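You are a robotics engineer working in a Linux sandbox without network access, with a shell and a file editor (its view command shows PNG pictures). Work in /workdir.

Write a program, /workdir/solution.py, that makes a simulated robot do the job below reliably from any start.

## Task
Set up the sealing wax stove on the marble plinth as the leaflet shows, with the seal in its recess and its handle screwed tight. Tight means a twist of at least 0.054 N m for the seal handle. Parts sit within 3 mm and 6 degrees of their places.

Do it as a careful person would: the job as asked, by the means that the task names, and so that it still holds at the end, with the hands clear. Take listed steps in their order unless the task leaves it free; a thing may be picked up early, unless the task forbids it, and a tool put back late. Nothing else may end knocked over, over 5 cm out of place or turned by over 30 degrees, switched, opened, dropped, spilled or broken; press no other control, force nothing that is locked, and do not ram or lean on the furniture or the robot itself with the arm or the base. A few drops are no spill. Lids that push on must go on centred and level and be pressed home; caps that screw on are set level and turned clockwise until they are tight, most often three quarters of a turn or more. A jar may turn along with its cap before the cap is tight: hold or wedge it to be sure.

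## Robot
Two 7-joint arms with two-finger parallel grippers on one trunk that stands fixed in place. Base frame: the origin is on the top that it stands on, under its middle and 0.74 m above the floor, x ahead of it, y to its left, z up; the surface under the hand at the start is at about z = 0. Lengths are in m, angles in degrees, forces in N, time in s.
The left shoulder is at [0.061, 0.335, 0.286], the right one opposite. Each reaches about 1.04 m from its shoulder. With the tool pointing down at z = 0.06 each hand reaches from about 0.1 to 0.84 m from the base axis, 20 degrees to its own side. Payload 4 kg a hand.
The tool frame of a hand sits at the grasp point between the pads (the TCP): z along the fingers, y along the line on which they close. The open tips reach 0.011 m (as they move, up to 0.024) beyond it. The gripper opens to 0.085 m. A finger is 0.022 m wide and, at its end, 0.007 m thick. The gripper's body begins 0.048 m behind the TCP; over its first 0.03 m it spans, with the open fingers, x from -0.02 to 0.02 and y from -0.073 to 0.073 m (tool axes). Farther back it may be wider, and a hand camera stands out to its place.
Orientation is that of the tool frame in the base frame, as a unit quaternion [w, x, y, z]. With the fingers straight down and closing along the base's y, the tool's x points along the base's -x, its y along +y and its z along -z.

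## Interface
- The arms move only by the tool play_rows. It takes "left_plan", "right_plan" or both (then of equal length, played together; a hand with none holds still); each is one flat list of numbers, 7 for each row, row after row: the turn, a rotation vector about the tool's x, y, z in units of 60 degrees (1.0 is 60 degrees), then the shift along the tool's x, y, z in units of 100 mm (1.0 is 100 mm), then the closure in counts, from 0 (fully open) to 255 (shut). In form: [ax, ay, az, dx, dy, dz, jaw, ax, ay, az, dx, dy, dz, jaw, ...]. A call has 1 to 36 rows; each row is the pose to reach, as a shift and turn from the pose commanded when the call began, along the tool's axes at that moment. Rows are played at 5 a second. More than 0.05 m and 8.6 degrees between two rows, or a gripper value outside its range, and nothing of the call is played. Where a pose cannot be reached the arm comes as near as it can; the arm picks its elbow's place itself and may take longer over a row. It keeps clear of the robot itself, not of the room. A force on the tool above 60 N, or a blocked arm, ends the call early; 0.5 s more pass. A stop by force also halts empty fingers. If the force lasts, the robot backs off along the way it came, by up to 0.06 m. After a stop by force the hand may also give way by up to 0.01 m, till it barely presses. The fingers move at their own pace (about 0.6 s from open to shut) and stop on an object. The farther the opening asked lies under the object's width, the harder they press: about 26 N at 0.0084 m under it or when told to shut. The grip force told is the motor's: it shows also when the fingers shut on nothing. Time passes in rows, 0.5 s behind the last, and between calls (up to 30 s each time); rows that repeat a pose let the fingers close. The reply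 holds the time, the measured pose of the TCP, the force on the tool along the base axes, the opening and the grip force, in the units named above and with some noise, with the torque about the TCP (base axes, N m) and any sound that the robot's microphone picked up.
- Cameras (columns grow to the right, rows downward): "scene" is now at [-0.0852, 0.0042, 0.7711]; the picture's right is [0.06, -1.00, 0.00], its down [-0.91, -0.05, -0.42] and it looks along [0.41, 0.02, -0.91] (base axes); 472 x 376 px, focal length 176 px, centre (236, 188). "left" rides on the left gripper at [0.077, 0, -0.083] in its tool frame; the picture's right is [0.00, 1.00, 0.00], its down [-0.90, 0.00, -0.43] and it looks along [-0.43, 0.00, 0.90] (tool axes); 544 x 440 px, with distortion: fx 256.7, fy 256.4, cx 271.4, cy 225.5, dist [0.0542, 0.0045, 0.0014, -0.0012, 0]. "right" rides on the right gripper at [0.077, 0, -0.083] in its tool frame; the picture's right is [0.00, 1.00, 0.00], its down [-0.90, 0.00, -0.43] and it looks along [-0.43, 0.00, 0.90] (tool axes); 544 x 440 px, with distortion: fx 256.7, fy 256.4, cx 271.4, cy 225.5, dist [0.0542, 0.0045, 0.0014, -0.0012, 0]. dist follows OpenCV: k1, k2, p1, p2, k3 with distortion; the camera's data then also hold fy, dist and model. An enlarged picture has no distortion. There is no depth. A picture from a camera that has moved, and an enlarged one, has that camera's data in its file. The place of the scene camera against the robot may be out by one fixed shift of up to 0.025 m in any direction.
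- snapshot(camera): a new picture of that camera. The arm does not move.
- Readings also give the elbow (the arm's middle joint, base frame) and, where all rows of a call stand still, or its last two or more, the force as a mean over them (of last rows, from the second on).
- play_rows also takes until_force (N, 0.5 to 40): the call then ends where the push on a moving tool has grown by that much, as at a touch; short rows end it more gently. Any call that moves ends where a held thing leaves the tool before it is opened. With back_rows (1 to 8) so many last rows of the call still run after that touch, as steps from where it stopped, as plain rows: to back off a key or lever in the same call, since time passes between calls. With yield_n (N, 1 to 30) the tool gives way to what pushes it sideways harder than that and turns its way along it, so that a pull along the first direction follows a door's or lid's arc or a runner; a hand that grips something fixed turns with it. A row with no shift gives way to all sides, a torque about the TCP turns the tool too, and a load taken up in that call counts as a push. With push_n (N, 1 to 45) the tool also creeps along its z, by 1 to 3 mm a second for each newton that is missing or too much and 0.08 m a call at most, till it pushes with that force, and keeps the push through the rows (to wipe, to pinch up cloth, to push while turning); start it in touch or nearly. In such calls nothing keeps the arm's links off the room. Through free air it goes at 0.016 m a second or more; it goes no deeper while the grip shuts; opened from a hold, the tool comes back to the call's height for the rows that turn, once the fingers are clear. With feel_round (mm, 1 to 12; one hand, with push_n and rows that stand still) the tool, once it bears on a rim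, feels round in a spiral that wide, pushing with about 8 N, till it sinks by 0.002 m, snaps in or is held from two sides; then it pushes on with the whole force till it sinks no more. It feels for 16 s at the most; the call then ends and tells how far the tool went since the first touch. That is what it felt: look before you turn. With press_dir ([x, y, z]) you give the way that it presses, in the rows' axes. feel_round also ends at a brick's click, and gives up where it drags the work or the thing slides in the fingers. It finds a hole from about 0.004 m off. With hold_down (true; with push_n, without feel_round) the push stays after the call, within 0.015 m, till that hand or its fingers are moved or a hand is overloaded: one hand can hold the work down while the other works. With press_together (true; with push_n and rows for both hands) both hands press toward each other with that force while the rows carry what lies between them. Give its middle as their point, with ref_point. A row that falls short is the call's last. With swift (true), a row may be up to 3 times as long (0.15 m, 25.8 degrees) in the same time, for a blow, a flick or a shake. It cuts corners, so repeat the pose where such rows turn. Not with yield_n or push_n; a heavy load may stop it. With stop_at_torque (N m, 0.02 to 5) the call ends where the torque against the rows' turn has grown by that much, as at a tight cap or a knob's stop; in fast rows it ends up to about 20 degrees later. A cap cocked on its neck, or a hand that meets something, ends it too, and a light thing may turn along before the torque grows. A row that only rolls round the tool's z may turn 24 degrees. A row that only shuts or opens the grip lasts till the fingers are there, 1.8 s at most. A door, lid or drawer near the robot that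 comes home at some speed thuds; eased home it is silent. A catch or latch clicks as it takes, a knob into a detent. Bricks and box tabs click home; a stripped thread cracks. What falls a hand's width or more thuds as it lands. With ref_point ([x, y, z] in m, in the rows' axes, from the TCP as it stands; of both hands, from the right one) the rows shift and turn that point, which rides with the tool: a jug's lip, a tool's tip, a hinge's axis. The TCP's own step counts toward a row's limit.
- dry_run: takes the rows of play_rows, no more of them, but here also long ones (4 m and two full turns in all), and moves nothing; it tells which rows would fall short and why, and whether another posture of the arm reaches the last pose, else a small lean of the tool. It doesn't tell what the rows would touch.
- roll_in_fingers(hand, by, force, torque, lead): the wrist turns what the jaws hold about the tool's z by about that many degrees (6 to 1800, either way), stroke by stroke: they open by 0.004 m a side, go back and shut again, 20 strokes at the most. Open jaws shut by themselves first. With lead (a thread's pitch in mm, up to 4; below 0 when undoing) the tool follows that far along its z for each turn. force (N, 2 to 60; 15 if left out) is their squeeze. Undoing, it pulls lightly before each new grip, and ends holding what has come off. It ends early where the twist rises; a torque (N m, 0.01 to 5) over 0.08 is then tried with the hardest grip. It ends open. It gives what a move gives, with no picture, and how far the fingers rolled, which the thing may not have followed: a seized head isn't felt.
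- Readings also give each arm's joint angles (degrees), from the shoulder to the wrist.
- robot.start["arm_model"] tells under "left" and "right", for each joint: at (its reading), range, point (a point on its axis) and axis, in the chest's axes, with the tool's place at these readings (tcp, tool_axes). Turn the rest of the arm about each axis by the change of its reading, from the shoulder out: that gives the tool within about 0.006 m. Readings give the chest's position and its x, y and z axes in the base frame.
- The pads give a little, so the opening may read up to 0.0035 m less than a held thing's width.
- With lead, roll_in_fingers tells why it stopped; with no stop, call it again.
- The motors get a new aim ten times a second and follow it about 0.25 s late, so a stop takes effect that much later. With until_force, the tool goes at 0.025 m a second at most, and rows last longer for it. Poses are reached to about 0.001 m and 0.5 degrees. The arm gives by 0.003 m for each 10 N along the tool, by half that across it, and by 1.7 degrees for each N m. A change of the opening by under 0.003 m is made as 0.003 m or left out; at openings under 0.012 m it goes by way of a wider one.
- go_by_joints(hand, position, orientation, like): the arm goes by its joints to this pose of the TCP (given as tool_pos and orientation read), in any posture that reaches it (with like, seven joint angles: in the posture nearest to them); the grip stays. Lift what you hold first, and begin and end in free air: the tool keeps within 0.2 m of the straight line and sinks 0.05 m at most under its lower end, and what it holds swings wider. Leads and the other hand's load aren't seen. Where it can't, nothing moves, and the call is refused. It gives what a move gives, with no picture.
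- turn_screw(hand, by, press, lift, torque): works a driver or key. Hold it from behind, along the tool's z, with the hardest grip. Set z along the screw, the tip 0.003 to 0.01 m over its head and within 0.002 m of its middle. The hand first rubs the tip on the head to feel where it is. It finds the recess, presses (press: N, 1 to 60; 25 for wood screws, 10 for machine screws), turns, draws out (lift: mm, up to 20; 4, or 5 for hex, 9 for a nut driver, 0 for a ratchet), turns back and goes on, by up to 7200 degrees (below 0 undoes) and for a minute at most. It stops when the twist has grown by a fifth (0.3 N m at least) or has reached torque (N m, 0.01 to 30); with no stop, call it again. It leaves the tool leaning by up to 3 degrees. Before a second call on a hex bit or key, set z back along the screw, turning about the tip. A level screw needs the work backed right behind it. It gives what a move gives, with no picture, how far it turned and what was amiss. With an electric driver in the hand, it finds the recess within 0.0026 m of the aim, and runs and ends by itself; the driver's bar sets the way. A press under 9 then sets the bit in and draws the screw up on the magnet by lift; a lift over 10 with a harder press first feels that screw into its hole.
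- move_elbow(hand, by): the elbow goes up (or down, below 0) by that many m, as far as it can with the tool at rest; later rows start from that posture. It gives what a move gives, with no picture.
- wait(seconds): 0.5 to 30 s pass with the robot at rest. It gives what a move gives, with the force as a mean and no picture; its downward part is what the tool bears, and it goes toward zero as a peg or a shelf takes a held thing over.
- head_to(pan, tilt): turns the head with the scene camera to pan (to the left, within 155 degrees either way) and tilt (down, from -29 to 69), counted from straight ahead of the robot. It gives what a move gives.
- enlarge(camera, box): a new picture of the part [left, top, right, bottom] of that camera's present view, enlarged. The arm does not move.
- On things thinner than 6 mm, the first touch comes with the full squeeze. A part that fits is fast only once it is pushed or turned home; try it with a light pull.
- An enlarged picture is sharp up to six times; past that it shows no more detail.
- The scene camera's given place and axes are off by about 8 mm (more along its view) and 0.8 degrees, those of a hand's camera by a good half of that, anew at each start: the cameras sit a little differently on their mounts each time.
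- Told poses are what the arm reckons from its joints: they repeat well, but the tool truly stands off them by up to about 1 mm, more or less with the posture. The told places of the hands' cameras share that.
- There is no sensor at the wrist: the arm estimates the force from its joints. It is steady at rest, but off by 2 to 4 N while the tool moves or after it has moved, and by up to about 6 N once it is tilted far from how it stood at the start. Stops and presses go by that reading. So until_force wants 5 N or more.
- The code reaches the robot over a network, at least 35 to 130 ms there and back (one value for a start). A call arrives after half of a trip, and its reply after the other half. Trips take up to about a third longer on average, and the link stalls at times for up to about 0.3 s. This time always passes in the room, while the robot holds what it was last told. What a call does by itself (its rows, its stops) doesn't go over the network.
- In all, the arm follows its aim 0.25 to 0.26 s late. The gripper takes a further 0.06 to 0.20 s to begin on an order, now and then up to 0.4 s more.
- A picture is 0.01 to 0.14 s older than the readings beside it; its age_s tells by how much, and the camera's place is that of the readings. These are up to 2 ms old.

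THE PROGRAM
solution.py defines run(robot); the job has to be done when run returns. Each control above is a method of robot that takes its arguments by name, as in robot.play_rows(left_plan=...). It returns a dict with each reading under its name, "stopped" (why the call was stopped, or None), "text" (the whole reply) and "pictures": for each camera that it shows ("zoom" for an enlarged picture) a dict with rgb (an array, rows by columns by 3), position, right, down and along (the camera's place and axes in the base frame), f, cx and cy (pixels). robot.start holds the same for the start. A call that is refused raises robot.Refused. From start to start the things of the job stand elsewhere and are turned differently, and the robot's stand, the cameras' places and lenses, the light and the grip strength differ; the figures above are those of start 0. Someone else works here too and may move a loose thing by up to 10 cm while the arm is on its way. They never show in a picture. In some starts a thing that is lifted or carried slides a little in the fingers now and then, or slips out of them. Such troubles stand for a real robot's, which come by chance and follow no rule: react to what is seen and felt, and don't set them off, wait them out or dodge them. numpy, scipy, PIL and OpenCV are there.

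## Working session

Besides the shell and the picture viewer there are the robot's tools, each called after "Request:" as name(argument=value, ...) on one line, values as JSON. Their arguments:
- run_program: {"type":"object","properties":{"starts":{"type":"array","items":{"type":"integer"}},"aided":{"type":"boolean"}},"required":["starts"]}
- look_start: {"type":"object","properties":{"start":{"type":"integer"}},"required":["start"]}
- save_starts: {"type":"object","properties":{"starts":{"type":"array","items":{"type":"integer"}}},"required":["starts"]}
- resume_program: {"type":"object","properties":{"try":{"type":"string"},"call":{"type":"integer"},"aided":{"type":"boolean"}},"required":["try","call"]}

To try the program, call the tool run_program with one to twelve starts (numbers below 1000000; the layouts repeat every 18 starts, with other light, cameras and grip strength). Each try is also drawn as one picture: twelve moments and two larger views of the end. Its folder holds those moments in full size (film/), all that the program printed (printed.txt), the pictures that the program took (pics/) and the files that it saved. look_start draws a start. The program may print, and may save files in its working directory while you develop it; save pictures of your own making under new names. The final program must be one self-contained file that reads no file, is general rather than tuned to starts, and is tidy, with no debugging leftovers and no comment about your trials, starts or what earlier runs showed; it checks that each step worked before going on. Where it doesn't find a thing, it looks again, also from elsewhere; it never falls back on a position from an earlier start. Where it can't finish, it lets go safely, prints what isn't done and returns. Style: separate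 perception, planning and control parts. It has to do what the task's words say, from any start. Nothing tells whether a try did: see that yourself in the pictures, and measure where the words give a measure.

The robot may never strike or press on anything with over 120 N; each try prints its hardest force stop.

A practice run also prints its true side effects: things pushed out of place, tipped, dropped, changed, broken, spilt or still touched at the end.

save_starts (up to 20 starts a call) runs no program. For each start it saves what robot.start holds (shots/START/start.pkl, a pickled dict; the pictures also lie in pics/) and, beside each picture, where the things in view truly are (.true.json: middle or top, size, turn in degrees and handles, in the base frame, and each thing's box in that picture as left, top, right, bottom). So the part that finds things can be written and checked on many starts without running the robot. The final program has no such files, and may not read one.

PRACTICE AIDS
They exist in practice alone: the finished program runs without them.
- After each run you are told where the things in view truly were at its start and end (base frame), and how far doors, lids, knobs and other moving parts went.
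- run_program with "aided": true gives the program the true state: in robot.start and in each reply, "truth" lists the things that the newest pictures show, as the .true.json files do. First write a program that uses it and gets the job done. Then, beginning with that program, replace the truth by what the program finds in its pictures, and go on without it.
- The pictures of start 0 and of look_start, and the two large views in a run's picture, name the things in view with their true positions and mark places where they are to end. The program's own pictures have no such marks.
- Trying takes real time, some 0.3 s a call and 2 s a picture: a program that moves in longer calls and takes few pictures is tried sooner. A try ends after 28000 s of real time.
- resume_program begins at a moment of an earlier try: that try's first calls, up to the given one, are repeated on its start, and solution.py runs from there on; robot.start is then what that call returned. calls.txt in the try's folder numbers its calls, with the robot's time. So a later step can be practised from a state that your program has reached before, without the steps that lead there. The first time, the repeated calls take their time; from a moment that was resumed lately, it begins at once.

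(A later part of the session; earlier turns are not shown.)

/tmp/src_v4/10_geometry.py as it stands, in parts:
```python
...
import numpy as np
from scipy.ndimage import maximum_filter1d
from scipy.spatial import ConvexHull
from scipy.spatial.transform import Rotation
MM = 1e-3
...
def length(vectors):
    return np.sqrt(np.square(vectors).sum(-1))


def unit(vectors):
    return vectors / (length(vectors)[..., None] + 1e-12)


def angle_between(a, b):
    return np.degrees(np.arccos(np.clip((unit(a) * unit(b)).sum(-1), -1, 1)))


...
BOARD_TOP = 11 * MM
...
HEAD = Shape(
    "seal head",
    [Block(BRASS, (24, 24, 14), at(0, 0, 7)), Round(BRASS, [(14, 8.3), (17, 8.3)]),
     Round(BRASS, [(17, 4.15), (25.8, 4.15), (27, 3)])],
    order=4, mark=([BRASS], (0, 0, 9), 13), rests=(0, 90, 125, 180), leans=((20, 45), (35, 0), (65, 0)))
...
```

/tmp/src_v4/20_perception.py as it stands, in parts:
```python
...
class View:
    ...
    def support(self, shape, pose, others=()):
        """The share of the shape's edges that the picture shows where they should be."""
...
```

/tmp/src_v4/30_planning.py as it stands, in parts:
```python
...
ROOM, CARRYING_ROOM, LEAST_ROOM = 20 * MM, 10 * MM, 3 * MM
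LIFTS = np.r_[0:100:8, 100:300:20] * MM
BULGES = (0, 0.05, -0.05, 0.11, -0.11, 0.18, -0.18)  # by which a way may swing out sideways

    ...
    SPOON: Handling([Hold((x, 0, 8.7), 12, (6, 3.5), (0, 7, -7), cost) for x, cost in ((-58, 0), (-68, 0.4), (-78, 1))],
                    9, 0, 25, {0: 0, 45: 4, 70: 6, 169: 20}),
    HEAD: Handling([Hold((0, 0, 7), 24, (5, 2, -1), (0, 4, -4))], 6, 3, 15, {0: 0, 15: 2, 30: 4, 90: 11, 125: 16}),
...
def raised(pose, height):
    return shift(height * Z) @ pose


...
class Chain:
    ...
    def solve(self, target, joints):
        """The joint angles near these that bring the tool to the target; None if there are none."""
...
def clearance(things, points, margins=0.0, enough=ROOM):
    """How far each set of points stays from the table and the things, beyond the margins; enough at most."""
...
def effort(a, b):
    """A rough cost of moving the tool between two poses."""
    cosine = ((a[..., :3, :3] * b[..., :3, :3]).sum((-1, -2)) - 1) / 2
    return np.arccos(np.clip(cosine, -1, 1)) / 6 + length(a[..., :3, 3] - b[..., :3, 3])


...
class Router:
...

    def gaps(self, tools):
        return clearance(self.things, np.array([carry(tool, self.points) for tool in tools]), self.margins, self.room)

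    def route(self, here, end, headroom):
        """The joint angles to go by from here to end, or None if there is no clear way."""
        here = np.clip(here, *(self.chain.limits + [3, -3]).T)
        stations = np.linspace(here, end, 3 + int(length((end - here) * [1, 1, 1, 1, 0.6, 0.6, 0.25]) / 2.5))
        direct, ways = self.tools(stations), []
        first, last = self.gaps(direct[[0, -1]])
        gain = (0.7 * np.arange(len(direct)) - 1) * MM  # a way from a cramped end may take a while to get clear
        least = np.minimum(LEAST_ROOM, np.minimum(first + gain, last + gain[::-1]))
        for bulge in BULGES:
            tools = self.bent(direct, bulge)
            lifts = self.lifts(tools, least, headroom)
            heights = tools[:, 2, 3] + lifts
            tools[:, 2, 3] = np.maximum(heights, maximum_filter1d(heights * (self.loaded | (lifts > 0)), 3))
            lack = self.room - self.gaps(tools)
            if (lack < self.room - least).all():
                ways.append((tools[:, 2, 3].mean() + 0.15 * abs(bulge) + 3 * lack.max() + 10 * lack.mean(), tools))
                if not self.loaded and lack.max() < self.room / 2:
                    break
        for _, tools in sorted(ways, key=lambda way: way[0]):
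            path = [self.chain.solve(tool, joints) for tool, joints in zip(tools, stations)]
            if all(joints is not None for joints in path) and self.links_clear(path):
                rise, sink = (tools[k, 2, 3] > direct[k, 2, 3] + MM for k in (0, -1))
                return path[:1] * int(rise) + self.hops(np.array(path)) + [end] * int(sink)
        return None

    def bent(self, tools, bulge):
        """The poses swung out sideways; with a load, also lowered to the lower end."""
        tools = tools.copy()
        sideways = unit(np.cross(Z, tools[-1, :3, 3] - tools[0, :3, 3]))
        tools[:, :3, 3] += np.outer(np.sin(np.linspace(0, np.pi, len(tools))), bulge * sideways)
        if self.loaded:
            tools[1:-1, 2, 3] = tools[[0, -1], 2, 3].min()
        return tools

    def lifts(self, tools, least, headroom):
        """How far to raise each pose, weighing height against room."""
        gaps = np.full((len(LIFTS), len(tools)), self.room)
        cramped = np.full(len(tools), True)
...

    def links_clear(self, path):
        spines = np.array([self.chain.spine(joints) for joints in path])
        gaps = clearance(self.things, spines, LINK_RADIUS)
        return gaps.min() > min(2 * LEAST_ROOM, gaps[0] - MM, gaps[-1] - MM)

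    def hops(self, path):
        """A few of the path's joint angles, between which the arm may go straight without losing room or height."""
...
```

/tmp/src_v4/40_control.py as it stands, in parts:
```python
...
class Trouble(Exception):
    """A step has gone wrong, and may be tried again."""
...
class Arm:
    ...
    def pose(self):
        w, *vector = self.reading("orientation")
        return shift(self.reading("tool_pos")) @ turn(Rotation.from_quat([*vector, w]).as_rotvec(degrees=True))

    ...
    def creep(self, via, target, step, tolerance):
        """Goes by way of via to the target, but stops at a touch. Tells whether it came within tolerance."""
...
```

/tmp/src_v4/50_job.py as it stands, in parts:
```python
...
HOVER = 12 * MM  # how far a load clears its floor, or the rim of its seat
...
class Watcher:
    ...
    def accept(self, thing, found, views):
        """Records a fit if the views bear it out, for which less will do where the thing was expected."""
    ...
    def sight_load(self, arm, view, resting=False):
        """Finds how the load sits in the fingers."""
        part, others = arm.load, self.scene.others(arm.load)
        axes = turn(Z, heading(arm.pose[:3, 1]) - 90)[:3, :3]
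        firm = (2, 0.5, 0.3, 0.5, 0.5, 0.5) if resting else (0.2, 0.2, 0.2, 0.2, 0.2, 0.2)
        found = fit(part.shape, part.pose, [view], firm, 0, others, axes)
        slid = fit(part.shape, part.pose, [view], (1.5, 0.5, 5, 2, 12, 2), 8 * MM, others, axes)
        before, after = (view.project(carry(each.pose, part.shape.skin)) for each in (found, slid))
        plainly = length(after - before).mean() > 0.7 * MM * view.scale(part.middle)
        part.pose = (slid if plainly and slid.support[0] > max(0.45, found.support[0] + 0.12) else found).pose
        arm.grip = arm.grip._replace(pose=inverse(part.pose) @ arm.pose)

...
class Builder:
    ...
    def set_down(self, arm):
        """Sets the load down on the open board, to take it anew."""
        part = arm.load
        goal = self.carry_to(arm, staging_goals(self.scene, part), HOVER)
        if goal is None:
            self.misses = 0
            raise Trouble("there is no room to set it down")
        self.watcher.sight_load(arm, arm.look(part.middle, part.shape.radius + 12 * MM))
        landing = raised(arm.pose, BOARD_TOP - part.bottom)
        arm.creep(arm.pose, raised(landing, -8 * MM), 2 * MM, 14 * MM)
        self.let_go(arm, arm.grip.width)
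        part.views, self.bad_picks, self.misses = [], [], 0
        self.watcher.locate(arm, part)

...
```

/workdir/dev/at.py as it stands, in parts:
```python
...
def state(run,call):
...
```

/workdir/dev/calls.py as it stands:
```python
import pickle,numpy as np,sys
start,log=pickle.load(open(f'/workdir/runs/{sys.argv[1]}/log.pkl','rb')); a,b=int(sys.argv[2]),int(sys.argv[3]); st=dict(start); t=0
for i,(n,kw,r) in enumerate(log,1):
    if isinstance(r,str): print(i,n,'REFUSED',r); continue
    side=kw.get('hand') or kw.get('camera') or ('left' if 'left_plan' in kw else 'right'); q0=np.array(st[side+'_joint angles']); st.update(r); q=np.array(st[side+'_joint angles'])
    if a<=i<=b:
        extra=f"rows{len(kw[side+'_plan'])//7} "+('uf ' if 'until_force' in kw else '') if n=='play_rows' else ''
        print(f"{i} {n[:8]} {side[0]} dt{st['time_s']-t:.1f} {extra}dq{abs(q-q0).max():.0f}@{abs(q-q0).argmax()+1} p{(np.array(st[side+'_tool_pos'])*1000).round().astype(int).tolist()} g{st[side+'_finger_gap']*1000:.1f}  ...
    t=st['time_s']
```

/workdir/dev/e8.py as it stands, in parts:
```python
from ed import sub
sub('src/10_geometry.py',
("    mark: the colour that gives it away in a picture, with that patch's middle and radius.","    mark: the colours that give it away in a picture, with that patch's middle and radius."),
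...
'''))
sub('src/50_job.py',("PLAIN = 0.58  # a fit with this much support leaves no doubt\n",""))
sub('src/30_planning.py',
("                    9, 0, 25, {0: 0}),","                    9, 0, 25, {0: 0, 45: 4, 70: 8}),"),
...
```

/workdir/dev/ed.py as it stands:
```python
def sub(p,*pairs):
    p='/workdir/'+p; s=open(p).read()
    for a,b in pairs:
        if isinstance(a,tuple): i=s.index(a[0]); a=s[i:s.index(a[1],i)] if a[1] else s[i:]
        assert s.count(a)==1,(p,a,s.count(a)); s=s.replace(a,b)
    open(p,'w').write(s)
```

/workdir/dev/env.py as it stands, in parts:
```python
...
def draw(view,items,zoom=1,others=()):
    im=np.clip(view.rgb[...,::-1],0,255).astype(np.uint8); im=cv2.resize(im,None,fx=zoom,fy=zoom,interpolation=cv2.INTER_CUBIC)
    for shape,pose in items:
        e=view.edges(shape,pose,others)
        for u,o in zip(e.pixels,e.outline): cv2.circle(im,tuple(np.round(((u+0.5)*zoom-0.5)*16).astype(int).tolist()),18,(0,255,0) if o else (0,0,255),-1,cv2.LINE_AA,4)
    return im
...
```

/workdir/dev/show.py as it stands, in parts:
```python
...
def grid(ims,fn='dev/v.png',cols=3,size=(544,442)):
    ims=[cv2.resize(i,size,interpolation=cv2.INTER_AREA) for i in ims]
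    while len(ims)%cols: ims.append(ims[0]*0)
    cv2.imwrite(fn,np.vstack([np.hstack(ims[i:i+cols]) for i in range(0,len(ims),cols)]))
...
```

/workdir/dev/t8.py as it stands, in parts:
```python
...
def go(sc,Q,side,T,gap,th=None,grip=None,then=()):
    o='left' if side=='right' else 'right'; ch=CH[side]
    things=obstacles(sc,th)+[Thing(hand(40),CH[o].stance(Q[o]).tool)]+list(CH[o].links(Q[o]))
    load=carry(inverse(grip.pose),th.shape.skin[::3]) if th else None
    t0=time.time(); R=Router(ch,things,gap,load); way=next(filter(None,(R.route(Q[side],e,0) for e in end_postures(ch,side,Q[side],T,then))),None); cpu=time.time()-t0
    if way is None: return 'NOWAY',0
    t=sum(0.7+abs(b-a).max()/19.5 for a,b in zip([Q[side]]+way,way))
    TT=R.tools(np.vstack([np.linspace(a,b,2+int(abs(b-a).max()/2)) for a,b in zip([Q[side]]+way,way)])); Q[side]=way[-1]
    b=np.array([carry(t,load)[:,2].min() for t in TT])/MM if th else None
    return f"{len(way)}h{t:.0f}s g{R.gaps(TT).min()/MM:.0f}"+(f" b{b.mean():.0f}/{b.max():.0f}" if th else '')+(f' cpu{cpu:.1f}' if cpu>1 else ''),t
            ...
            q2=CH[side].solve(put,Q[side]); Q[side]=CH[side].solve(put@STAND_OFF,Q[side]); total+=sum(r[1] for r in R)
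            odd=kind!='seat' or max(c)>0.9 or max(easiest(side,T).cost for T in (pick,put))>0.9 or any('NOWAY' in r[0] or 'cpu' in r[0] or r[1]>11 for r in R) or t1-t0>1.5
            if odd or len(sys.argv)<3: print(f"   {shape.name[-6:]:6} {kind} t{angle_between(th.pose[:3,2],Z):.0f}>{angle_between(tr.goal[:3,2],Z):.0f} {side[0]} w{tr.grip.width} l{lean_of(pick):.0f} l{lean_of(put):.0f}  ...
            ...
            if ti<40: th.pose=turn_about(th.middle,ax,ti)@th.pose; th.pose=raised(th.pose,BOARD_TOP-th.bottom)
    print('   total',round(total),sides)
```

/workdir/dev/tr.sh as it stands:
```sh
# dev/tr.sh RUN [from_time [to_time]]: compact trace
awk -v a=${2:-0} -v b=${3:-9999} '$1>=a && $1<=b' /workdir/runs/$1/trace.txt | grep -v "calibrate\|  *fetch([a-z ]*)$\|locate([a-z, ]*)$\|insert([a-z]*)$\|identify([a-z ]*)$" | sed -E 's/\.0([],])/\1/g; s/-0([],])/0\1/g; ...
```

View /workdir/dev/v.png

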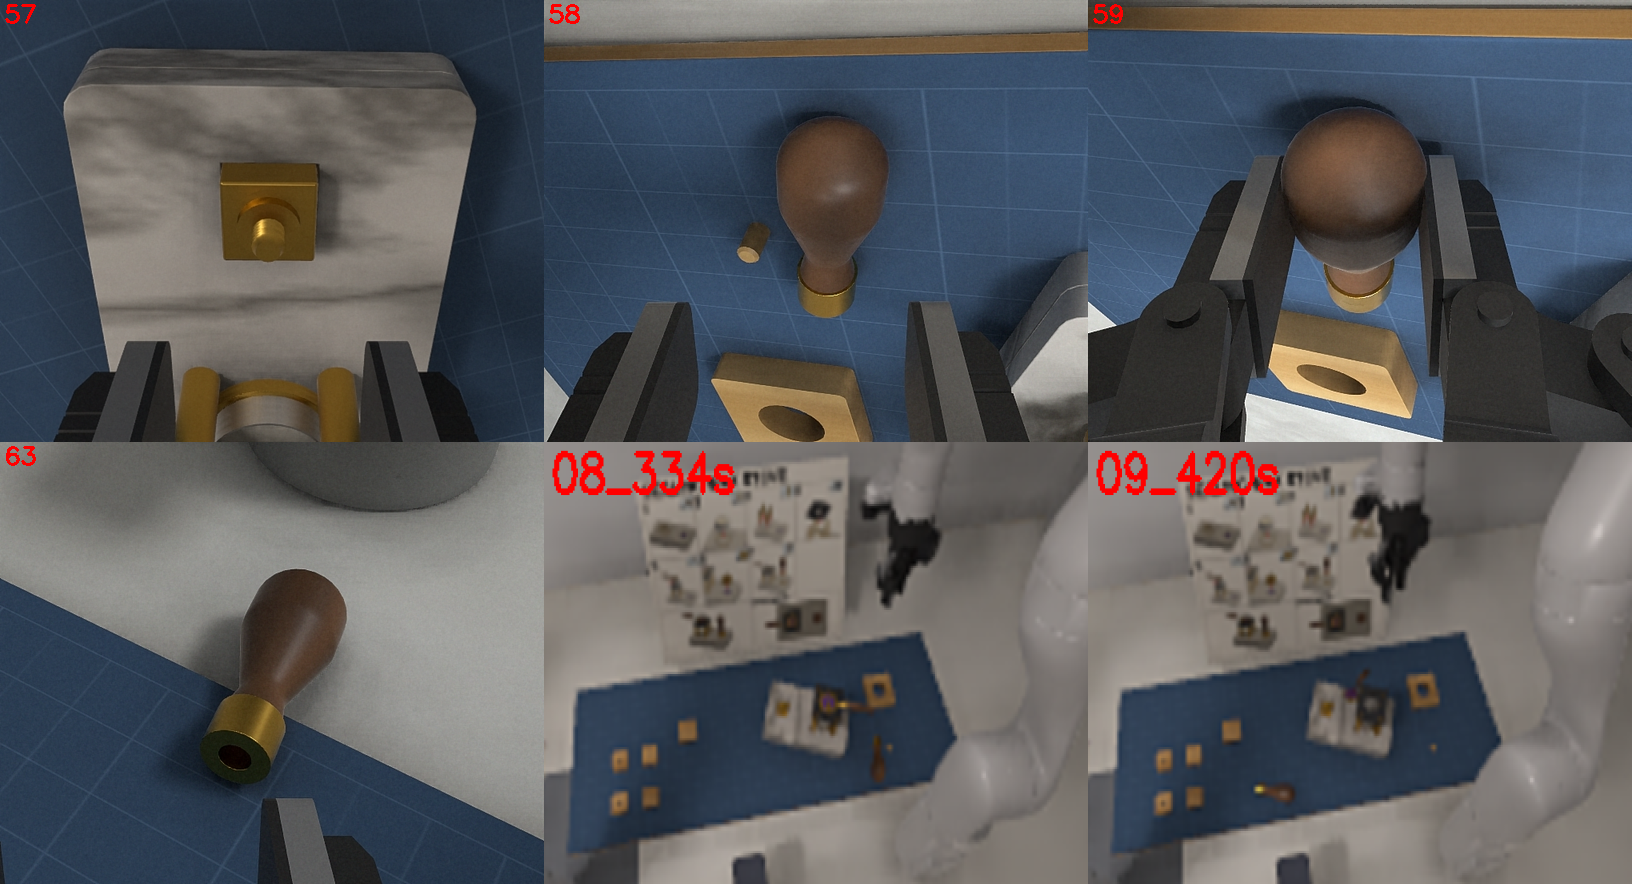

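```bash
cd /workdir && W=175 bash dev/tr.sh 020_start117 345 465 | grep -v "travel" | cut -c1-175; python dev/calls.py 020_start117 227 234 | cut -c1-200;  for r in 112 116 123 124 125; do echo; W=175 bash dev/tr.sh 020_start$r | grep -A40 "install(handle" | grep -B40 -m1 screw_in | grep -v "accept(plinth\|creep\|580" | cut -c1-150; done
```

```text
 347.9 c212 p58 accept(handle) ok s[0.72,0.42] d[1.3,4.6,0] r[-0.6,0.1,-0.4]
 356.1 c213 p58 creep() ok left[-0.1,0.1,0.1]
 357.4 c215 p59 sight_load(left) s[0.39,0.4] d[0.9,-0.7,-0.1] r[0,0.5,-0.8] L[1.2,-0.7,-0.4] r[0,0.6,-1.4] gap28.4
 358.4 c216 p59 set_down(left)
 373.1 c228 p60 sight_load(left) s[0.15,0.4] d[-0.1,0,0] r[0,0,0] L[1.2,0.6,0.4] r[2.1,-7.2,-0.2] gap28.4
 376.2 c229 p60 creep() ok left[0.3,-0.1,8.5]
 379.2 c235 p63 accept(handle) ok s[0.67] d[-48.3,13,-30.7] r[22.3,-96.3,-4.6]
 396.1 c241 p64 accept(handle) ok s[0.71] d[0.2,0,0.1] r[0.1,-0.5,-0.2]
 401.1 c242 p64 creep() ok left[0,-0.2,0.6]
 402.3 c244 p65 sight_load(right) s[0.63,0.63] d[0.4,-0.2,-0.1] r[0,-0.1,0.3] L[0.4,-0.3,-0.2] r[0,-0.1,0.4] gap28.7
 403.2 c245 p65 set_down(right)
 409.3 c250 p66 sight_load(right) s[0.57,0.58] d[-0.1,0,0] r[0,0,0] L[-0.2,0.1,0] r[0,0,-0.2] gap28.7
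 412.4 c251 p66 creep() ok left[0.1,0.3,8]
 415.4 c255 p67 accept(handle) ok s[0.68] d[1.7,-0.9,0.3] r[-0.4,0.2,0.7]
 431.2 c261 p68 accept(handle) ok s[0.69,0.48] d[0.4,-0.1,-0.4] r[0.3,-0.1,0]
 438.6 c262 p68 creep() ok left[0.2,0.1,-0.9]
 439.7 c264 p69 sight_load(left) s[0.3,0.3] d[0.3,0.5,-0.1] r[-0.1,0,0] L[0.4,0.6,-0.2] r[-0.3,0.1,0.1] gap28.7
 440.6 c265 p69 set_down(left)
 452.2 c272 p70 sight_load(left) s[0.05,0.48] d[-5.7,-4.9,0.3] r[-4.3,2.8,0.1] L[-5.7,-4.9,0.3] r[-4.3,2.8,0.1] gap28.4
 455.1 c273 p70 creep() ok left[-0.4,-0.4,7.3]
 458.2 c277 p71 accept(handle) ok s[0.61] d[0.6,-5.4,0.2] r[4.5,-2.9,0]
 463.4 c281 p72 accept(handle) ok s[0.58] d[0.3,-0.1,-0.1] r[-0.1,0.3,0]
227 play_row l dt0.9 rows2 dq0@4 p[205, 26, 85] g28.4 F[-0.6, 1.9, 0.1] gf27.2  
228 enlarge l dt0.0 dq0@1 p[205, 26, 85] g28.4 F[-0.6, 1.9, 0.1] gf27.2  
229 play_row l dt3.1 rows13 uf dq1@2 p[205, 26, 73] g28.4 F[-0.5, 1.1, 1.2] gf26.5 stopped in row 12 (left hand): the force on the tool changed by as muc 
230 play_row l dt1.1 rows2 dq0@1 p[205, 26, 73] g37.1 F[-0.7, 1.6, 0.5] gf0.1  
231 play_row l dt1.0 rows2 dq13@6 p[259, 58, 106] g37.1 F[-0.5, 0.8, 0.5] gf0.1  
232 play_row l dt0.9 rows2 dq0@2 p[259, 58, 106] g37.1 F[-0.6, 0.8, 0.3] gf0.1  
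233 enlarge l dt0.0 dq0@1 p[259, 58, 106] g37.1 F[-0.6, 0.8, 0.3] gf0.1  
234 enlarge l dt0.0 dq0@1 p[259, 58, 106] g37.1 F[-0.6, 0.8, 0.3] gf0.1  

 307.6 c200 p58 install(handle)
 313.1 c201 p58 travel(left) ok [237,-296,102] lean33 j[62,45,-3,90,-47,30,56]
 314.2 c203 p59 accept(handle) ok s[0.69] d[4.6,0,0.1] r[1.4,0.1,-2.1]
 320.7 c206 p60 sight_load(left) s[0.65,0.66] d[0.2,0.4,0] r[-0.2,0.1,-0.5] L[0,0.3,-0.3] r[-0.9,0,-0.3] gap28.3
 321.7 c207 p60 set_down(left)
 330.6 c210 p60 travel(left) ok [406,-186,87] lean53 j[34,52,0,98,-86,49,-39]
 331.5 c212 p61 sight_load(left) s[0.69,0.71] d[0,-0.1,-0.1] r[0,0.1,0] L[0,-0.6,-0.3] r[0.5,0.3,0] gap28.3
 337.8 c217 p62 accept(handle) ok s[0.8] d[-0.2,0.6,-0.5] r[0,-0.2,0]
 349.1 c221 p62 travel(right) ok [401,-204,152] lean0 j[20,20,0,115,0,46,-94]
 350.0 c223 p63 accept(handle) ok s[0.8,0.55] d[0,-0.4,0.5] r[-0.2,0,-55.6]
 356.2 c226 p64 sight_load(right) s[0.52,0.53] d[0.8,0,0] r[-0.2,-0.2,0] L[0.6,0.3,-0.3] r[-0.5,-0.5,0] gap28.3
 358.9 c228 p64 travel(right) ok [300,-117,138] lean0 j[42,16,0,124,0,40,-72]
 359.9 c230 p65 sight_load(right) s[0.5,0.51] d[0,0,0] r[0,-0.1,0] L[-0.2,0.1,-0.2] r[0,-0.3,0] gap28.3
 362.4 c233 p66 sight_load(right) s[0.51,0.52] d[0,0,0] r[0,-0.1,0] L[-0.2,0.1,-0.3] r[0,-0.3,0] gap28.3
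 365.4 c234 p66 screw_in(right)

 319.6 c195 p52 install(handle)
 332.5 c199 p52 travel(right) ok [254,-348,109] lean20 j[-6,21,-1,131,0,48,-1]
 333.5 c201 p53 accept(handle) ok s[0.69] d[1.2,0.7,0.1] r[0,0.1,-0.1]
 340.4 c204 p54 sight_load(right) s[0.58,0.59] d[0.1,-0.3,0] r[0,0,-0.1] L[0.1,-0.3,0] r[0,-0.1,-0.1] gap28.7
 341.4 c205 p54 set_down(right)
 345.0 c207 p54 travel(right) ok [386,-203,55] lean20 j[15,40,0,106,-8,53,-15]
 346.0 c209 p55 sight_load(right) s[0.6,0.6] d[0,0.1,-0.1] r[0,0,0] L[-0.1,0.1,-0.1] r[0,0,-0.1] gap28.7
 352.4 c214 p56 accept(handle) ok s[0.7] d[0,0.4,0] r[0,0,-0.2]
 367.2 c219 p56 travel(left) ok [338,-217,103] lean33 j[66,58,-30,68,59,78,-96]
 368.4 c221 p57 accept(handle) ok s[0.59] d[1,-0.9,0.2] r[0,0,0.3]
 372.2 c222 p57 travel(left) ok [343,-199,102] lean30 j[59,49,-29,87,64,58,-113]
 373.2 c224 p58 accept(handle) ok s[0.66] d[0.2,-0.7,0] r[0,0,-0.2]
 380.3 c227 p59 sight_load(left) s[0.66,0.66] d[0,-0.9,0] r[0,0,0.4] L[-0.2,-0.9,1.1] r[0.2,0.8,0.5] gap28.4
 381.4 c228 p59 set_down(left)
 392.6 c233 p59 travel(left) ok [253,62,85] lean54 j[21,50,0,106,-38,72,-17]
 393.6 c235 p60 sight_load(left) s[0.62,0.66] d[0.1,0,0.2] r[0,0,0] L[0.8,0.4,0.5] r[0.3,-0.8,0] gap28.4
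 400.1 c240 p61 accept(handle) ok s[0.61] d[0.3,0.3,0] r[0.1,0.1,0]
 404.4 c242 p61 travel(left) ok [240,56,153] lean0 j[55,16,-2,121,1,44,9]
 405.5 c244 p62 accept(handle) ok s[0.62,0.55] d[0.2,0.7,-0.6] r[-0.1,-0.1,-16.7]
 413.5 c247 p63 sight_load(left) s[0.49,0.49] d[-0.2,-0.4,0.1] r[-0.3,-0.8,0] L[-0.2,-0.6,0.4] r[-0.2,-1,0] gap28.7
 419.2 c251 p63 travel(left) ok [396,-30,139] lean1 j[46,35,-1,91,-1,55,-9]
 420.2 c253 p64 sight_load(left) s[0.46,0.46] d[0,0,0] r[0,0,0] L[0.2,-0.2,0.4] r[0.3,0,0] gap28.7
 423.0 c256 p65 sight_load(left) s[0.43,0.44] d[0,0,0] r[0,0,0] L[0.2,-0.2,0.4] r[0.4,0.1,0] gap28.7
 426.0 c257 p65 screw_in(left)

 443.4 c260 p70 install(handle)
 456.3 c264 p70 travel(right) ok [229,-337,83] lean40 j[5,38,0,122,5,60,2]
 457.2 c266 p71 accept(handle) ok s[0.58,0.48] d[-4.3,0.5,-0.5] r[0.4,-0.1,0.2]
 465.3 c269 p72 sight_load(right) s[0.33,0.34] d[-1.5,-0.3,0] r[0,0,0] L[-0.6,-0.1,-2.8] r[1.2,-6.5,0] gap28.3
 466.2 c270 p72 set_down(right)
 475.5 c274 p72 travel(right) ok [252,-216,88] lean44 j[-49,60,-63,126,20,47,104]
 476.4 c276 p73 sight_load(right) s[0.52,0.53] d[0.2,0,-0.1] r[0,0.1,0] L[-0.1,0.1,-0.8] r[0.1,0.7,0] gap28.3
 482.4 c281 p74 accept(handle) ok s[0.49] d[1,-0.7,0.3] r[0.4,0,55]
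 495.5 c284 p74 travel(left) ok [244,-206,152] lean0 j[70,42,-2,73,2,65,26]
 496.6 c286 p75 accept(handle) ok s[0.52,0.51] d[0.3,0.1,0.1] r[-0.2,0,-0.1]
 505.9 c289 p76 sight_load(left) s[0.51,0.52] d[-0.4,0,0.2] r[-0.8,-0.1,0] L[-0.5,-0.2,0.6] r[-0.9,-0.3,0] gap28.9
 510.9 c293 p76 travel(left) ok [226,-49,140] lean1 j[68,26,2,107,-2,48,44]
 511.9 c295 p77 sight_load(left) s[0.4,0.41] d[-0.1,0,0] r[-0.1,0,0] L[-0.2,-0.2,0.4] r[-0.1,-0.3,0] gap28.9
 514.5 c298 p78 sight_load(left) s[0.42,0.42] d[0,0,0] r[0,0,0] L[-0.1,0,0] r[-0.2,-0.1,0] gap28.9
 517.3 c299 p78 screw_in(left)

 394.2 c245 p62 install(handle)
 408.3 c249 p62 travel(right) ok [212,-334,90] lean30 j[-25,38,-45,132,29,56,-28]
 409.2 c251 p63 accept(handle) ok s[0.6,0.54] d[0.8,3.7,0.4] r[1.7,0.7,-0.4]
 418.7 c254 p64 sight_load(right) s[0.51,0.51] d[0.7,0.1,0.1] r[0.1,-0.2,-0.5] L[0.9,0.5,-1.2] r[0.9,-2.5,-0.9] gap28.8
 419.6 c255 p64 set_down(right)
 426.8 c258 p64 travel(right) ok [242,-68,52] lean43 j[56,56,-30,98,39,81,-3]
 427.7 c260 p65 sight_load(right) s[0.52,0.5] d[-0.1,0,0] r[0,0,0] L[-0.1,0.4,-1.1] r[2.4,0.7,0.3] gap28.8
 433.9 c265 p66 accept(handle) ok s[0.52] d[-1,-1.3,0.1] r[0.5,-1.4,-0.5]
 449.9 c269 p66 travel(left) ok [254,-118,101] lean30 j[68,58,-2,58,5,94,5]
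 451.0 c271 p67 accept(handle) ok s[0.52,0.42] d[0.2,-0.4,0] r[0,0.2,0]
 460.2 c274 p68 sight_load(left) s[0.32,0.29] d[-0.1,1,-0.1] r[-0.3,-0.1,0.1] L[-0.1,-0.7,0.2] r[-4.1,-1.2,-0.9] gap28.3
 461.1 c275 p68 set_down(left)
 471.4 c279 p68 travel(left) ok [255,-57,85] lean54 j[20,62,-30,85,-18,71,134]
 472.3 c281 p69 sight_load(left) s[0.48,0.52] d[-0.2,0,0.1] r[0,-0.1,0] L[0.8,0.2,5] r[-1.1,3.4,0] gap28.3
 478.5 c286 p70 accept(handle) ok s[0.6] d[-0.1,0,0.4] r[0.1,-0.3,0]
 483.8 c289 p70 travel(left) ok [240,-62,152] lean0 j[64,27,-2,103,1,50,85]
 484.7 c291 p71 accept(handle) ok s[0.59] d[0,0,-0.1] r[-0.1,0.1,0]
 489.9 c294 p72 sight_load(left) s[0.47,0.48] d[-0.1,0.4,0.1] r[0.1,0.3,0] L[-0.3,0.2,0.6] r[0.3,0.3,0] gap28.8
 494.8 c298 p72 travel(left) ok [336,-180,139] lean1 j[61,45,-1,71,1,64,103]
 495.8 c300 p73 sight_load(left) s[0.43,0.44] d[0.1,0,0] r[0,0,0] L[0.1,-0.1,0.1] r[0.3,0.1,0] gap28.8
 498.3 c303 p74 sight_load(left) s[0.42,0.43] d[0,0,0] r[0,0,0] L[0.1,-0.1,-0.2] r[0.2,0.1,0] gap28.8
 501.1 c304 p74 screw_in(left)

 360.3 c219 p60 install(handle)
 374.9 c224 p60 travel(left) ok [98,-193,99] lean0 j[68,46,-32,86,28,56,-85]
 375.9 c226 p61 accept(handle) ok s[0.76] d[-3.6,-0.8,0] r[0.2,0.5,-0.6]
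 382.5 c229 p62 sight_load(left) s[0.63,0.68] d[-0.2,-0.7,-0.1] r[0.1,0.1,0.3] L[-1.1,-0.5,-1.6] r[0.9,1.8,0.3] gap28.5
 383.4 c230 p62 set_down(left)
 392.1 c234 p62 travel(left) ok [200,-15,52] lean0 j[40,40,-41,119,44,38,3]
 393.1 c236 p63 sight_load(left) s[0.67,0.67] d[0,0,-0.1] r[0,0,-0.1] L[0.2,0.4,-0.9] r[0.7,-0.3,-0.2] gap28.5
 399.1 c241 p64 accept(handle) ok s[0.74] d[0,0.2,0.2] r[0.2,-0.1,0.5]
 407.8 c243 p64 travel(left) ok [234,15,102] lean33 j[31,32,-3,123,-47,44,114]
 408.7 c245 p65 accept(handle) ok s[0.7] d[0.1,0.1,0] r[0.8,-0.4,-0.1]
 415.2 c248 p66 sight_load(left) s[0.65,0.64] d[-0.2,-0.3,-0.1] r[0,0,-0.1] L[-0.2,-0.3,-0.3] r[-0.1,0,-0.2] gap28.9
 416.1 c249 p66 set_down(left)
 425.8 c252 p66 travel(left) ok [203,-19,87] lean53 j[28,44,0,128,-73,55,-10]
 426.7 c254 p67 sight_load(left) s[0.68,0.68] d[-0.2,0.1,0] r[0,0,0] L[-0.4,0,0.1] r[1.1,-0.9,0] gap28.9
 432.8 c259 p68 accept(handle) ok s[0.72] d[0.2,0.2,-0.2] r[-0.1,0.1,0]
 442.2 c262 p68 travel(right) ok [193,-32,152] lean0 j[22,27,-58,120,30,50,103]
 443.1 c264 p69 accept(handle) ok s[0.72,0.57] d[-0.7,-0.2,0] r[-0.3,0.1,-30.5]
 450.9 c267 p70 sight_load(right) s[0.48,0.48] d[0.4,0,0.1] r[0.2,0.3,0] L[0.5,0,-0.1] r[0.2,0.5,0] gap28.9
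 458.1 c272 p70 travel(right) ok [330,-241,139] lean0 j[16,13,-2,129,1,39,57]
 459.0 c274 p71 sight_load(right) s[0.45,0.46] d[0,-0.1,0] r[0,0,0] L[-0.2,-0.5,-0.4] r[0.6,-0.3,0] gap28.9
 461.6 c277 p72 sight_load(right) s[0.44,0.46] d[0,0,0] r[0,0,0] L[-0.2,-0.5,-0.5] r[0.6,-0.2,0] gap28.9
 464.6 c278 p72 screw_in(right)
```

```bash
cd /workdir/dev && cat > e9.py <<'E'
from ed import sub
sub('src/30_planning.py',
(("    def gaps(self, tools):","    def links_clear"),'''    def gaps(self, tools):
        points = self.points @ tools[:, :3, :3].transpose(0, 2, 1) + tools[:, None, :3, 3]
        return clearance(self.things, points, self.margins, self.room)

    def route(self, here, end, headroom):
        """The joint angles to go by from here to end, or None if there is no clear way."""
        here = np.clip(here, *(self.chain.limits + [3, -3]).T)
        stations = np.linspace(here, end, 3 + int(length((end - here) * [1, 1, 1, 1, 0.6, 0.6, 0.25]) / 2.5))
        direct, ways = self.tools(stations), []
        for bulge in BULGES:
            tools, first, last = self.bent(direct, bulge)
            if cells := self.course(self.cramp(tools, direct), first, last, headroom):
                stops, levels = np.transpose(cells)
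                tools = tools[stops]
                tools[:, 2, 3] += LIFTS[levels]
                lack = self.room - self.gaps(tools)
                cost = tools[:, 2, 3].mean() + 0.15 * abs(bulge) + 3 * lack.max() + 10 * lack.mean()
                ways.append((cost, tools, stations[stops]))
                if not self.loaded and lack.max() < self.room / 2:
                    break
        for _, tools, near in sorted(ways, key=lambda way: way[0]):
            path = [self.chain.solve(tool, joints) for tool, joints in zip(tools, near)]
            if all(joints is not None for joints in path) and self.links_clear(path):
                return self.hops(np.array(path))
        return None

    def bent(self, direct, bulge):
        """The poses swung out sideways, and with a load lowered to the lower end; the levels of the two ends."""
        tools, ends = direct.copy(), direct[[0, -1], :3, 3]
        sideways = unit(np.cross(Z, ends[1] - ends[0]))
        tools[:, :3, 3] += np.outer(np.sin(np.linspace(0, np.pi, len(tools))), bulge * sideways)
        if not self.loaded:
            return tools, 0, 0
        levels = abs(LIFTS[:, None] - ends[:, 2] + ends[:, 2].min()).argmin(0)
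        tools[:, 2, 3] = np.linspace(*(ends[:, 2] - LIFTS[levels]), len(tools))
        return tools, *levels

    def cramp(self, tools, direct):
        """What the lack of room costs for each pose at each level of LIFTS."""
        first, last = self.gaps(direct[[0, -1]])
        gain = (0.7 * np.arange(len(tools)) - 1) * MM  # a way from a cramped end may take a while to get clear
        least = np.minimum(LEAST_ROOM, np.minimum(first + gain, last + gain[::-1]))
        gaps = np.array([self.gaps(raised(tools, lift)) for lift in LIFTS])
        return np.where(gaps > least, 12 * (self.room - gaps), BLOCKED).T

    @staticmethod
    def course(cramp, first, last, headroom):
        """The cheapest course from the first level to the last, as (pose, level) cells; none if it is blocked.

        It rises before it moves on and sinks after, and only where both poses have room for that.
        """
        stops = [0, *range(len(cramp)), len(cramp) - 1]
        totals, origins = np.where(np.arange(len(LIFTS)) == first, 0, BLOCKED), []
        for a, b in zip(stops, stops[1:]):
            passage = np.cumsum(np.maximum(cramp[a], cramp[b]) + 0.002)
            options = totals[:, None] + abs(passage[:, None] - passage)
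            origins.append(options.argmin(0))
            totals = options.min(0) + cramp[b] + abs(LIFTS - headroom)
        cells, level = [], last
        for a, b, origin in reversed(list(zip(stops, stops[1:], origins))):
            before = origin[level]
            cells += [(b, level)] + [(a, k) for k in range(level, before, -1)] + [(b, k) for k in range(level, before + 1)]
            level = before
        return list(dict.fromkeys([(0, first)] + cells[::-1])) if totals[last] < BLOCKED else []

'''),
("BULGES = (0,","BLOCKED = 1e4  # what a way without room costs\nBULGES = (0,"))
sub('src/10_geometry.py',("from scipy.ndimage import maximum_filter1d\n",""))
sub('src/30_planning.py',("                    9, 0, 25, {0: 0, 45","                    9, -1.5, 25, {0: 0, 45"))
sub('src/50_job.py',
("""        part.pose = (slid if plainly and slid.support[0] > max(0.45, found.support[0] + 0.12) else found).pose
""","""        better = slid.support[0] > max(found.support[0] + 0.12, min(0.45, found.support[0] + 0.2), 0.33)
        part.pose = (slid if plainly and better else found).pose
"""),
("""        landing = raised(arm.pose, BOARD_TOP - part.bottom)
        arm.creep(arm.pose, raised(landing, -8 * MM), 2 * MM, 14 * MM)
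""","""        put = goal @ arm.grip.pose
        if effort(raised(put, HOVER), arm.pose) > 0.04:
            raise Trouble("it has turned in the fingers")
        arm.creep(raised(put, HOVER), raised(put, -8 * MM), 2 * MM, 14 * MM)
"""))
E
python e9.py; sed -i 's/or t1-t0>1.5/or t1-t0>4/' t8.py; sed -i "s/    t=sum(0.7+abs(b-a).max()\/19.5/    HOPS.append((len(way),th is not None,cpu)); t=sum(0.7+abs(b-a).max()\/19.5/; s/^def iq/HOPS=[]\ndef iq/; s/print('   total',round(total),sides)/print('   total',round(total),sides,'hops',sum(h[0] for h in HOPS if h[1]),sum(h[0] for h in HOPS if not h[1]),'cpu',round(sum(h[2] for h in HOPS))); HOPS.clear()/; s/or 'cpu' in r\[0\] or/or/" t8.py; time bash par.sh t8.py 0 1 2 3 5 6 7 10 11 12 13 14
```

```text
0
   handle stage t84>0 r w29 l30 l54 c[0.1 0. ] ['1h4s g20', '2h6s g20', '3h9s g9 b18/25 cpu3.3'] 2.0s
   total 117 rrllllrlrr hops 32 24 cpu 19
2
   l head seat t0>0 r w24 l10 l10 c[0.  1.1] ['1h2s g20', '2h3s g10 b42/47'] 0.6s
   handle stage t83>0 r w29 l40 l43 c[0.1 0. ] ['1h3s g20', '3h9s g9 b35/47 cpu2.0'] 1.6s
   total 91 rrrrrrrrrr hops 40 12 cpu 17
5
   l head seat t0>0 l w24 l10 l10 c[0.3 1.1] ['1h4s g20', '9h15s g20', '2h5s g10 b40/48'] 0.3s
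   handle stage t84>84 l w29 l20 l20 c[0. 0.] ['1h1s g20', '2h4s g10 b21/24'] 1.5s
   handle stage t84>0 r w29 l40 l44 c[0.1 0. ] ['2h7s g20', '5h10s g19', '4h9s g10 b24/29 cpu2.7'] 1.5s
   total 146 llllllrllrr hops 46 32 cpu 18
7
   spoon  seat t2>0 r w12 l10 l8 c[1. 0.] ['2h7s g20', '1h4s g20', '4h5s g9 b59/103 cpu1.3'] 0.2s
   l head stage t34>0 r w24 l28 l48 c[0.  0.2] ['1h3s g18', '4h8s g9 b27/36 cpu2.8'] 1.6s
   l head seat t0>0 r w24 l10 l10 c[0.  1.1] ['1h3s g20', '1h3s g8 b39/47 cpu1.3'] 0.4s
   handle stage t84>0 l w29 l33 l53 c[0.3 0. ] ['2h6s g20', '6h12s g19', '5h9s g8 b30/40 cpu3.2'] 1.4s
   total 127 rrrrllrrrll hops 40 23 cpu 19
11
   spoon  seat t10>0 r w12 l10 l19 c[0.1 0. ] ['2h6s g20', '1h4s g20', '3h11s g10 b47/102 cpu2.0'] 0.0s
   l head stage t127>90 r w24 l10 l47 c[0.  0.2] ['1h4s g20', '3h6s g10 b27/35 cpu1.5'] 1.2s
   l head stage t90>15 r w24 l30 l45 c[0.1 0.1] ['1h4s g19', '5h8s g10 b24/29 cpu2.2'] 1.0s
   handle stage t85>0 r w29 l30 l55 c[0.1 0. ] ['1h2s g20', '5h8s g8 b27/40 cpu2.7'] 1.5s
   total 117 rrllllrrrrrr hops 37 19 cpu 16
13
   l head stage t93>30 l w24 l10 l53 c[0.1 0.1] ['1h4s g20', '2h7s g13', '4h7s g8 b23/28 cpu2.1'] 1.1s
   handle stage t84>0 r w29 l33 l54 c[0.5 0. ] ['2h7s g20', '2h6s g20', '2h9s g10 b22/23 cpu2.3'] 2.0s
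   total 134 rrrrllrllrr hops 38 26 cpu 19
1
   handle stage t84>0 r w29 l33 l54 c[1.4 0. ] ['5h9s g20', '1h3s g20', '2h8s g8 b27/32'] 1.9s
   total 110 rrrrrrrlrl hops 31 21 cpu 13
3
   handle stage t85>0 r w29 l40 l45 c[0.1 0. ] ['2h7s g20', '1h4s g20', '5h11s g8 b40/71 cpu4.4'] 1.7s
   total 117 llllllrlrr hops 46 17 cpu 17
6
   l head stage t35>0 r w24 l12 l33 c[0.  0.1] ['3h4s g19', '2h4s g9 b17/23 cpu1.5'] 0.7s
   handle stage t85>0 r w29 l40 l45 c[0.3 0. ] ['4h5s g20', '9h14s g9 b31/69 cpu2.1'] 1.8s
   total 110 llllllrrrrr hops 47 20 cpu 16
10
   l head seat t0>0 l w24 l10 l10 c[0.  1.1] ['2h6s g20', '5h9s g20', '2h3s g9 b40/47 cpu1.2'] 0.5s
   handle stage t96>84 l w29 l18 l27 c[0.5 0.3] ['3h4s g20', '6h7s g8 b38/71 cpu2.0'] 1.5s
   handle stage t84>0 r w29 l30 l54 c[0.1 0. ] ['2h6s g20', '2h7s g19', '4h8s g8 b24/28 cpu2.4'] 1.5s
   total 129 llllllrllrr hops 42 27 cpu 18
12
   spoon  seat t9>0 r w12 l10 l19 c[0.1 0. ] ['4h9s g20', '1h4s g20', '4h7s g10 b51/103 cpu2.4'] 0.1s
   l head seat t2>0 r w24 l10 l11 c[0.  1.1] ['3h5s g20', '4h6s g9 b28/47 cpu1.9'] 1.0s
   handle stage t83>84 l w19 l20 l19 c[0.1 0.1] ['1h4s g20', '7h11s g18', '6h7s g-3 b49/71 cpu1.9'] 1.9s
   handle stage t84>0 l w29 l30 l54 c[0.3 0. ] ['2h5s g20', '4h9s g10 b24/29 cpu2.2'] 1.5s
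   total 145 llllllrrllr hops 54 28 cpu 21
14
   spoon  seat t18>0 r w12 l0 l18 c[1.8 0. ] ['2h6s g20', '1h5s g20', '4h8s g10 b54/104 cpu2.3'] 0.2s
   handle stage t76>0 r w29 l40 l36 c[0.2 0. ] ['2h6s g20', '1h4s g20', '7h11s g8 b32/65 cpu2.3'] 1.7s
   total 135 rrllllrlrr hops 51 24 cpu 18
real	3m31.978s
user	6m49.599s
sys	0m5.154s
```

```bash
cd /workdir/dev && W=170 bash tr.sh 020_start124 0 30 | grep accept; cat > w6.py <<'E'
from at import *
sc,T,arms,V,P=state('020_start124',190); th=[t for t in T if t.shape is HEAD][0]; print(th.pose, angle_between(th.pose[:3,2],Z), th.bottom)
sc2,T2,*_=state('020_start124',208); t2=[t for t in T2 if t.shape is HEAD][0]; print(t2.pose,t2.bottom)
import cv2
k=[int(l.split()[2][1:]) for l in open('/workdir/runs/020_start124/trace.txt') if 'accept(seal head' in l]
print(k); grid([draw(V[k[0]],[(HEAD,th.pose)]),draw(V[k[1]],[(HEAD,t2.pose)]),draw(V[k[2]],[(HEAD,t2.pose)])],'/workdir/dev/v.png',cols=3,size=(544,442))
E
python w6.py | grep -v "^seal\|replay\|^Stop\|^Not"
```

```text
 20.8 c12 p7 accept(plinth) ok s[0.82] [379.2,-206.1,25.7]
 20.8 c13 p8 accept(plate) ok s[0.67] [360.8,-23.2,27.1]
 20.8 c14 p9 accept(tea light) ok s[0.61] [198.6,37.5,12.9]
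 20.8 c15 p10 accept(spoon) ok s[0.68] [297.7,-472.1,19.3]
 20.8 c16 p11 accept(handle) ok s[0.66] [188,-341.4,16.3]
 20.8 c17 p12 accept(head) ok s[0.6] [166.3,-108.4,3.8]
[[ 0.26 -0.95 -0.19  0.17]
 [ 0.97  0.25  0.04 -0.11]
 [ 0.01 -0.19  0.98 -0.01]
 [ 0.    0.    0.    1.  ]] 11.098732022098798 -0.01188963540794502
[[ 0.    0.26 -0.97  0.19]
 [ 0.    0.97  0.26 -0.11]
 [ 1.   -0.   -0.    0.01]
 [ 0.    0.    0.    1.  ]] -1.7862562131256907e-05
[12, 53, 54, 57, 58]
```

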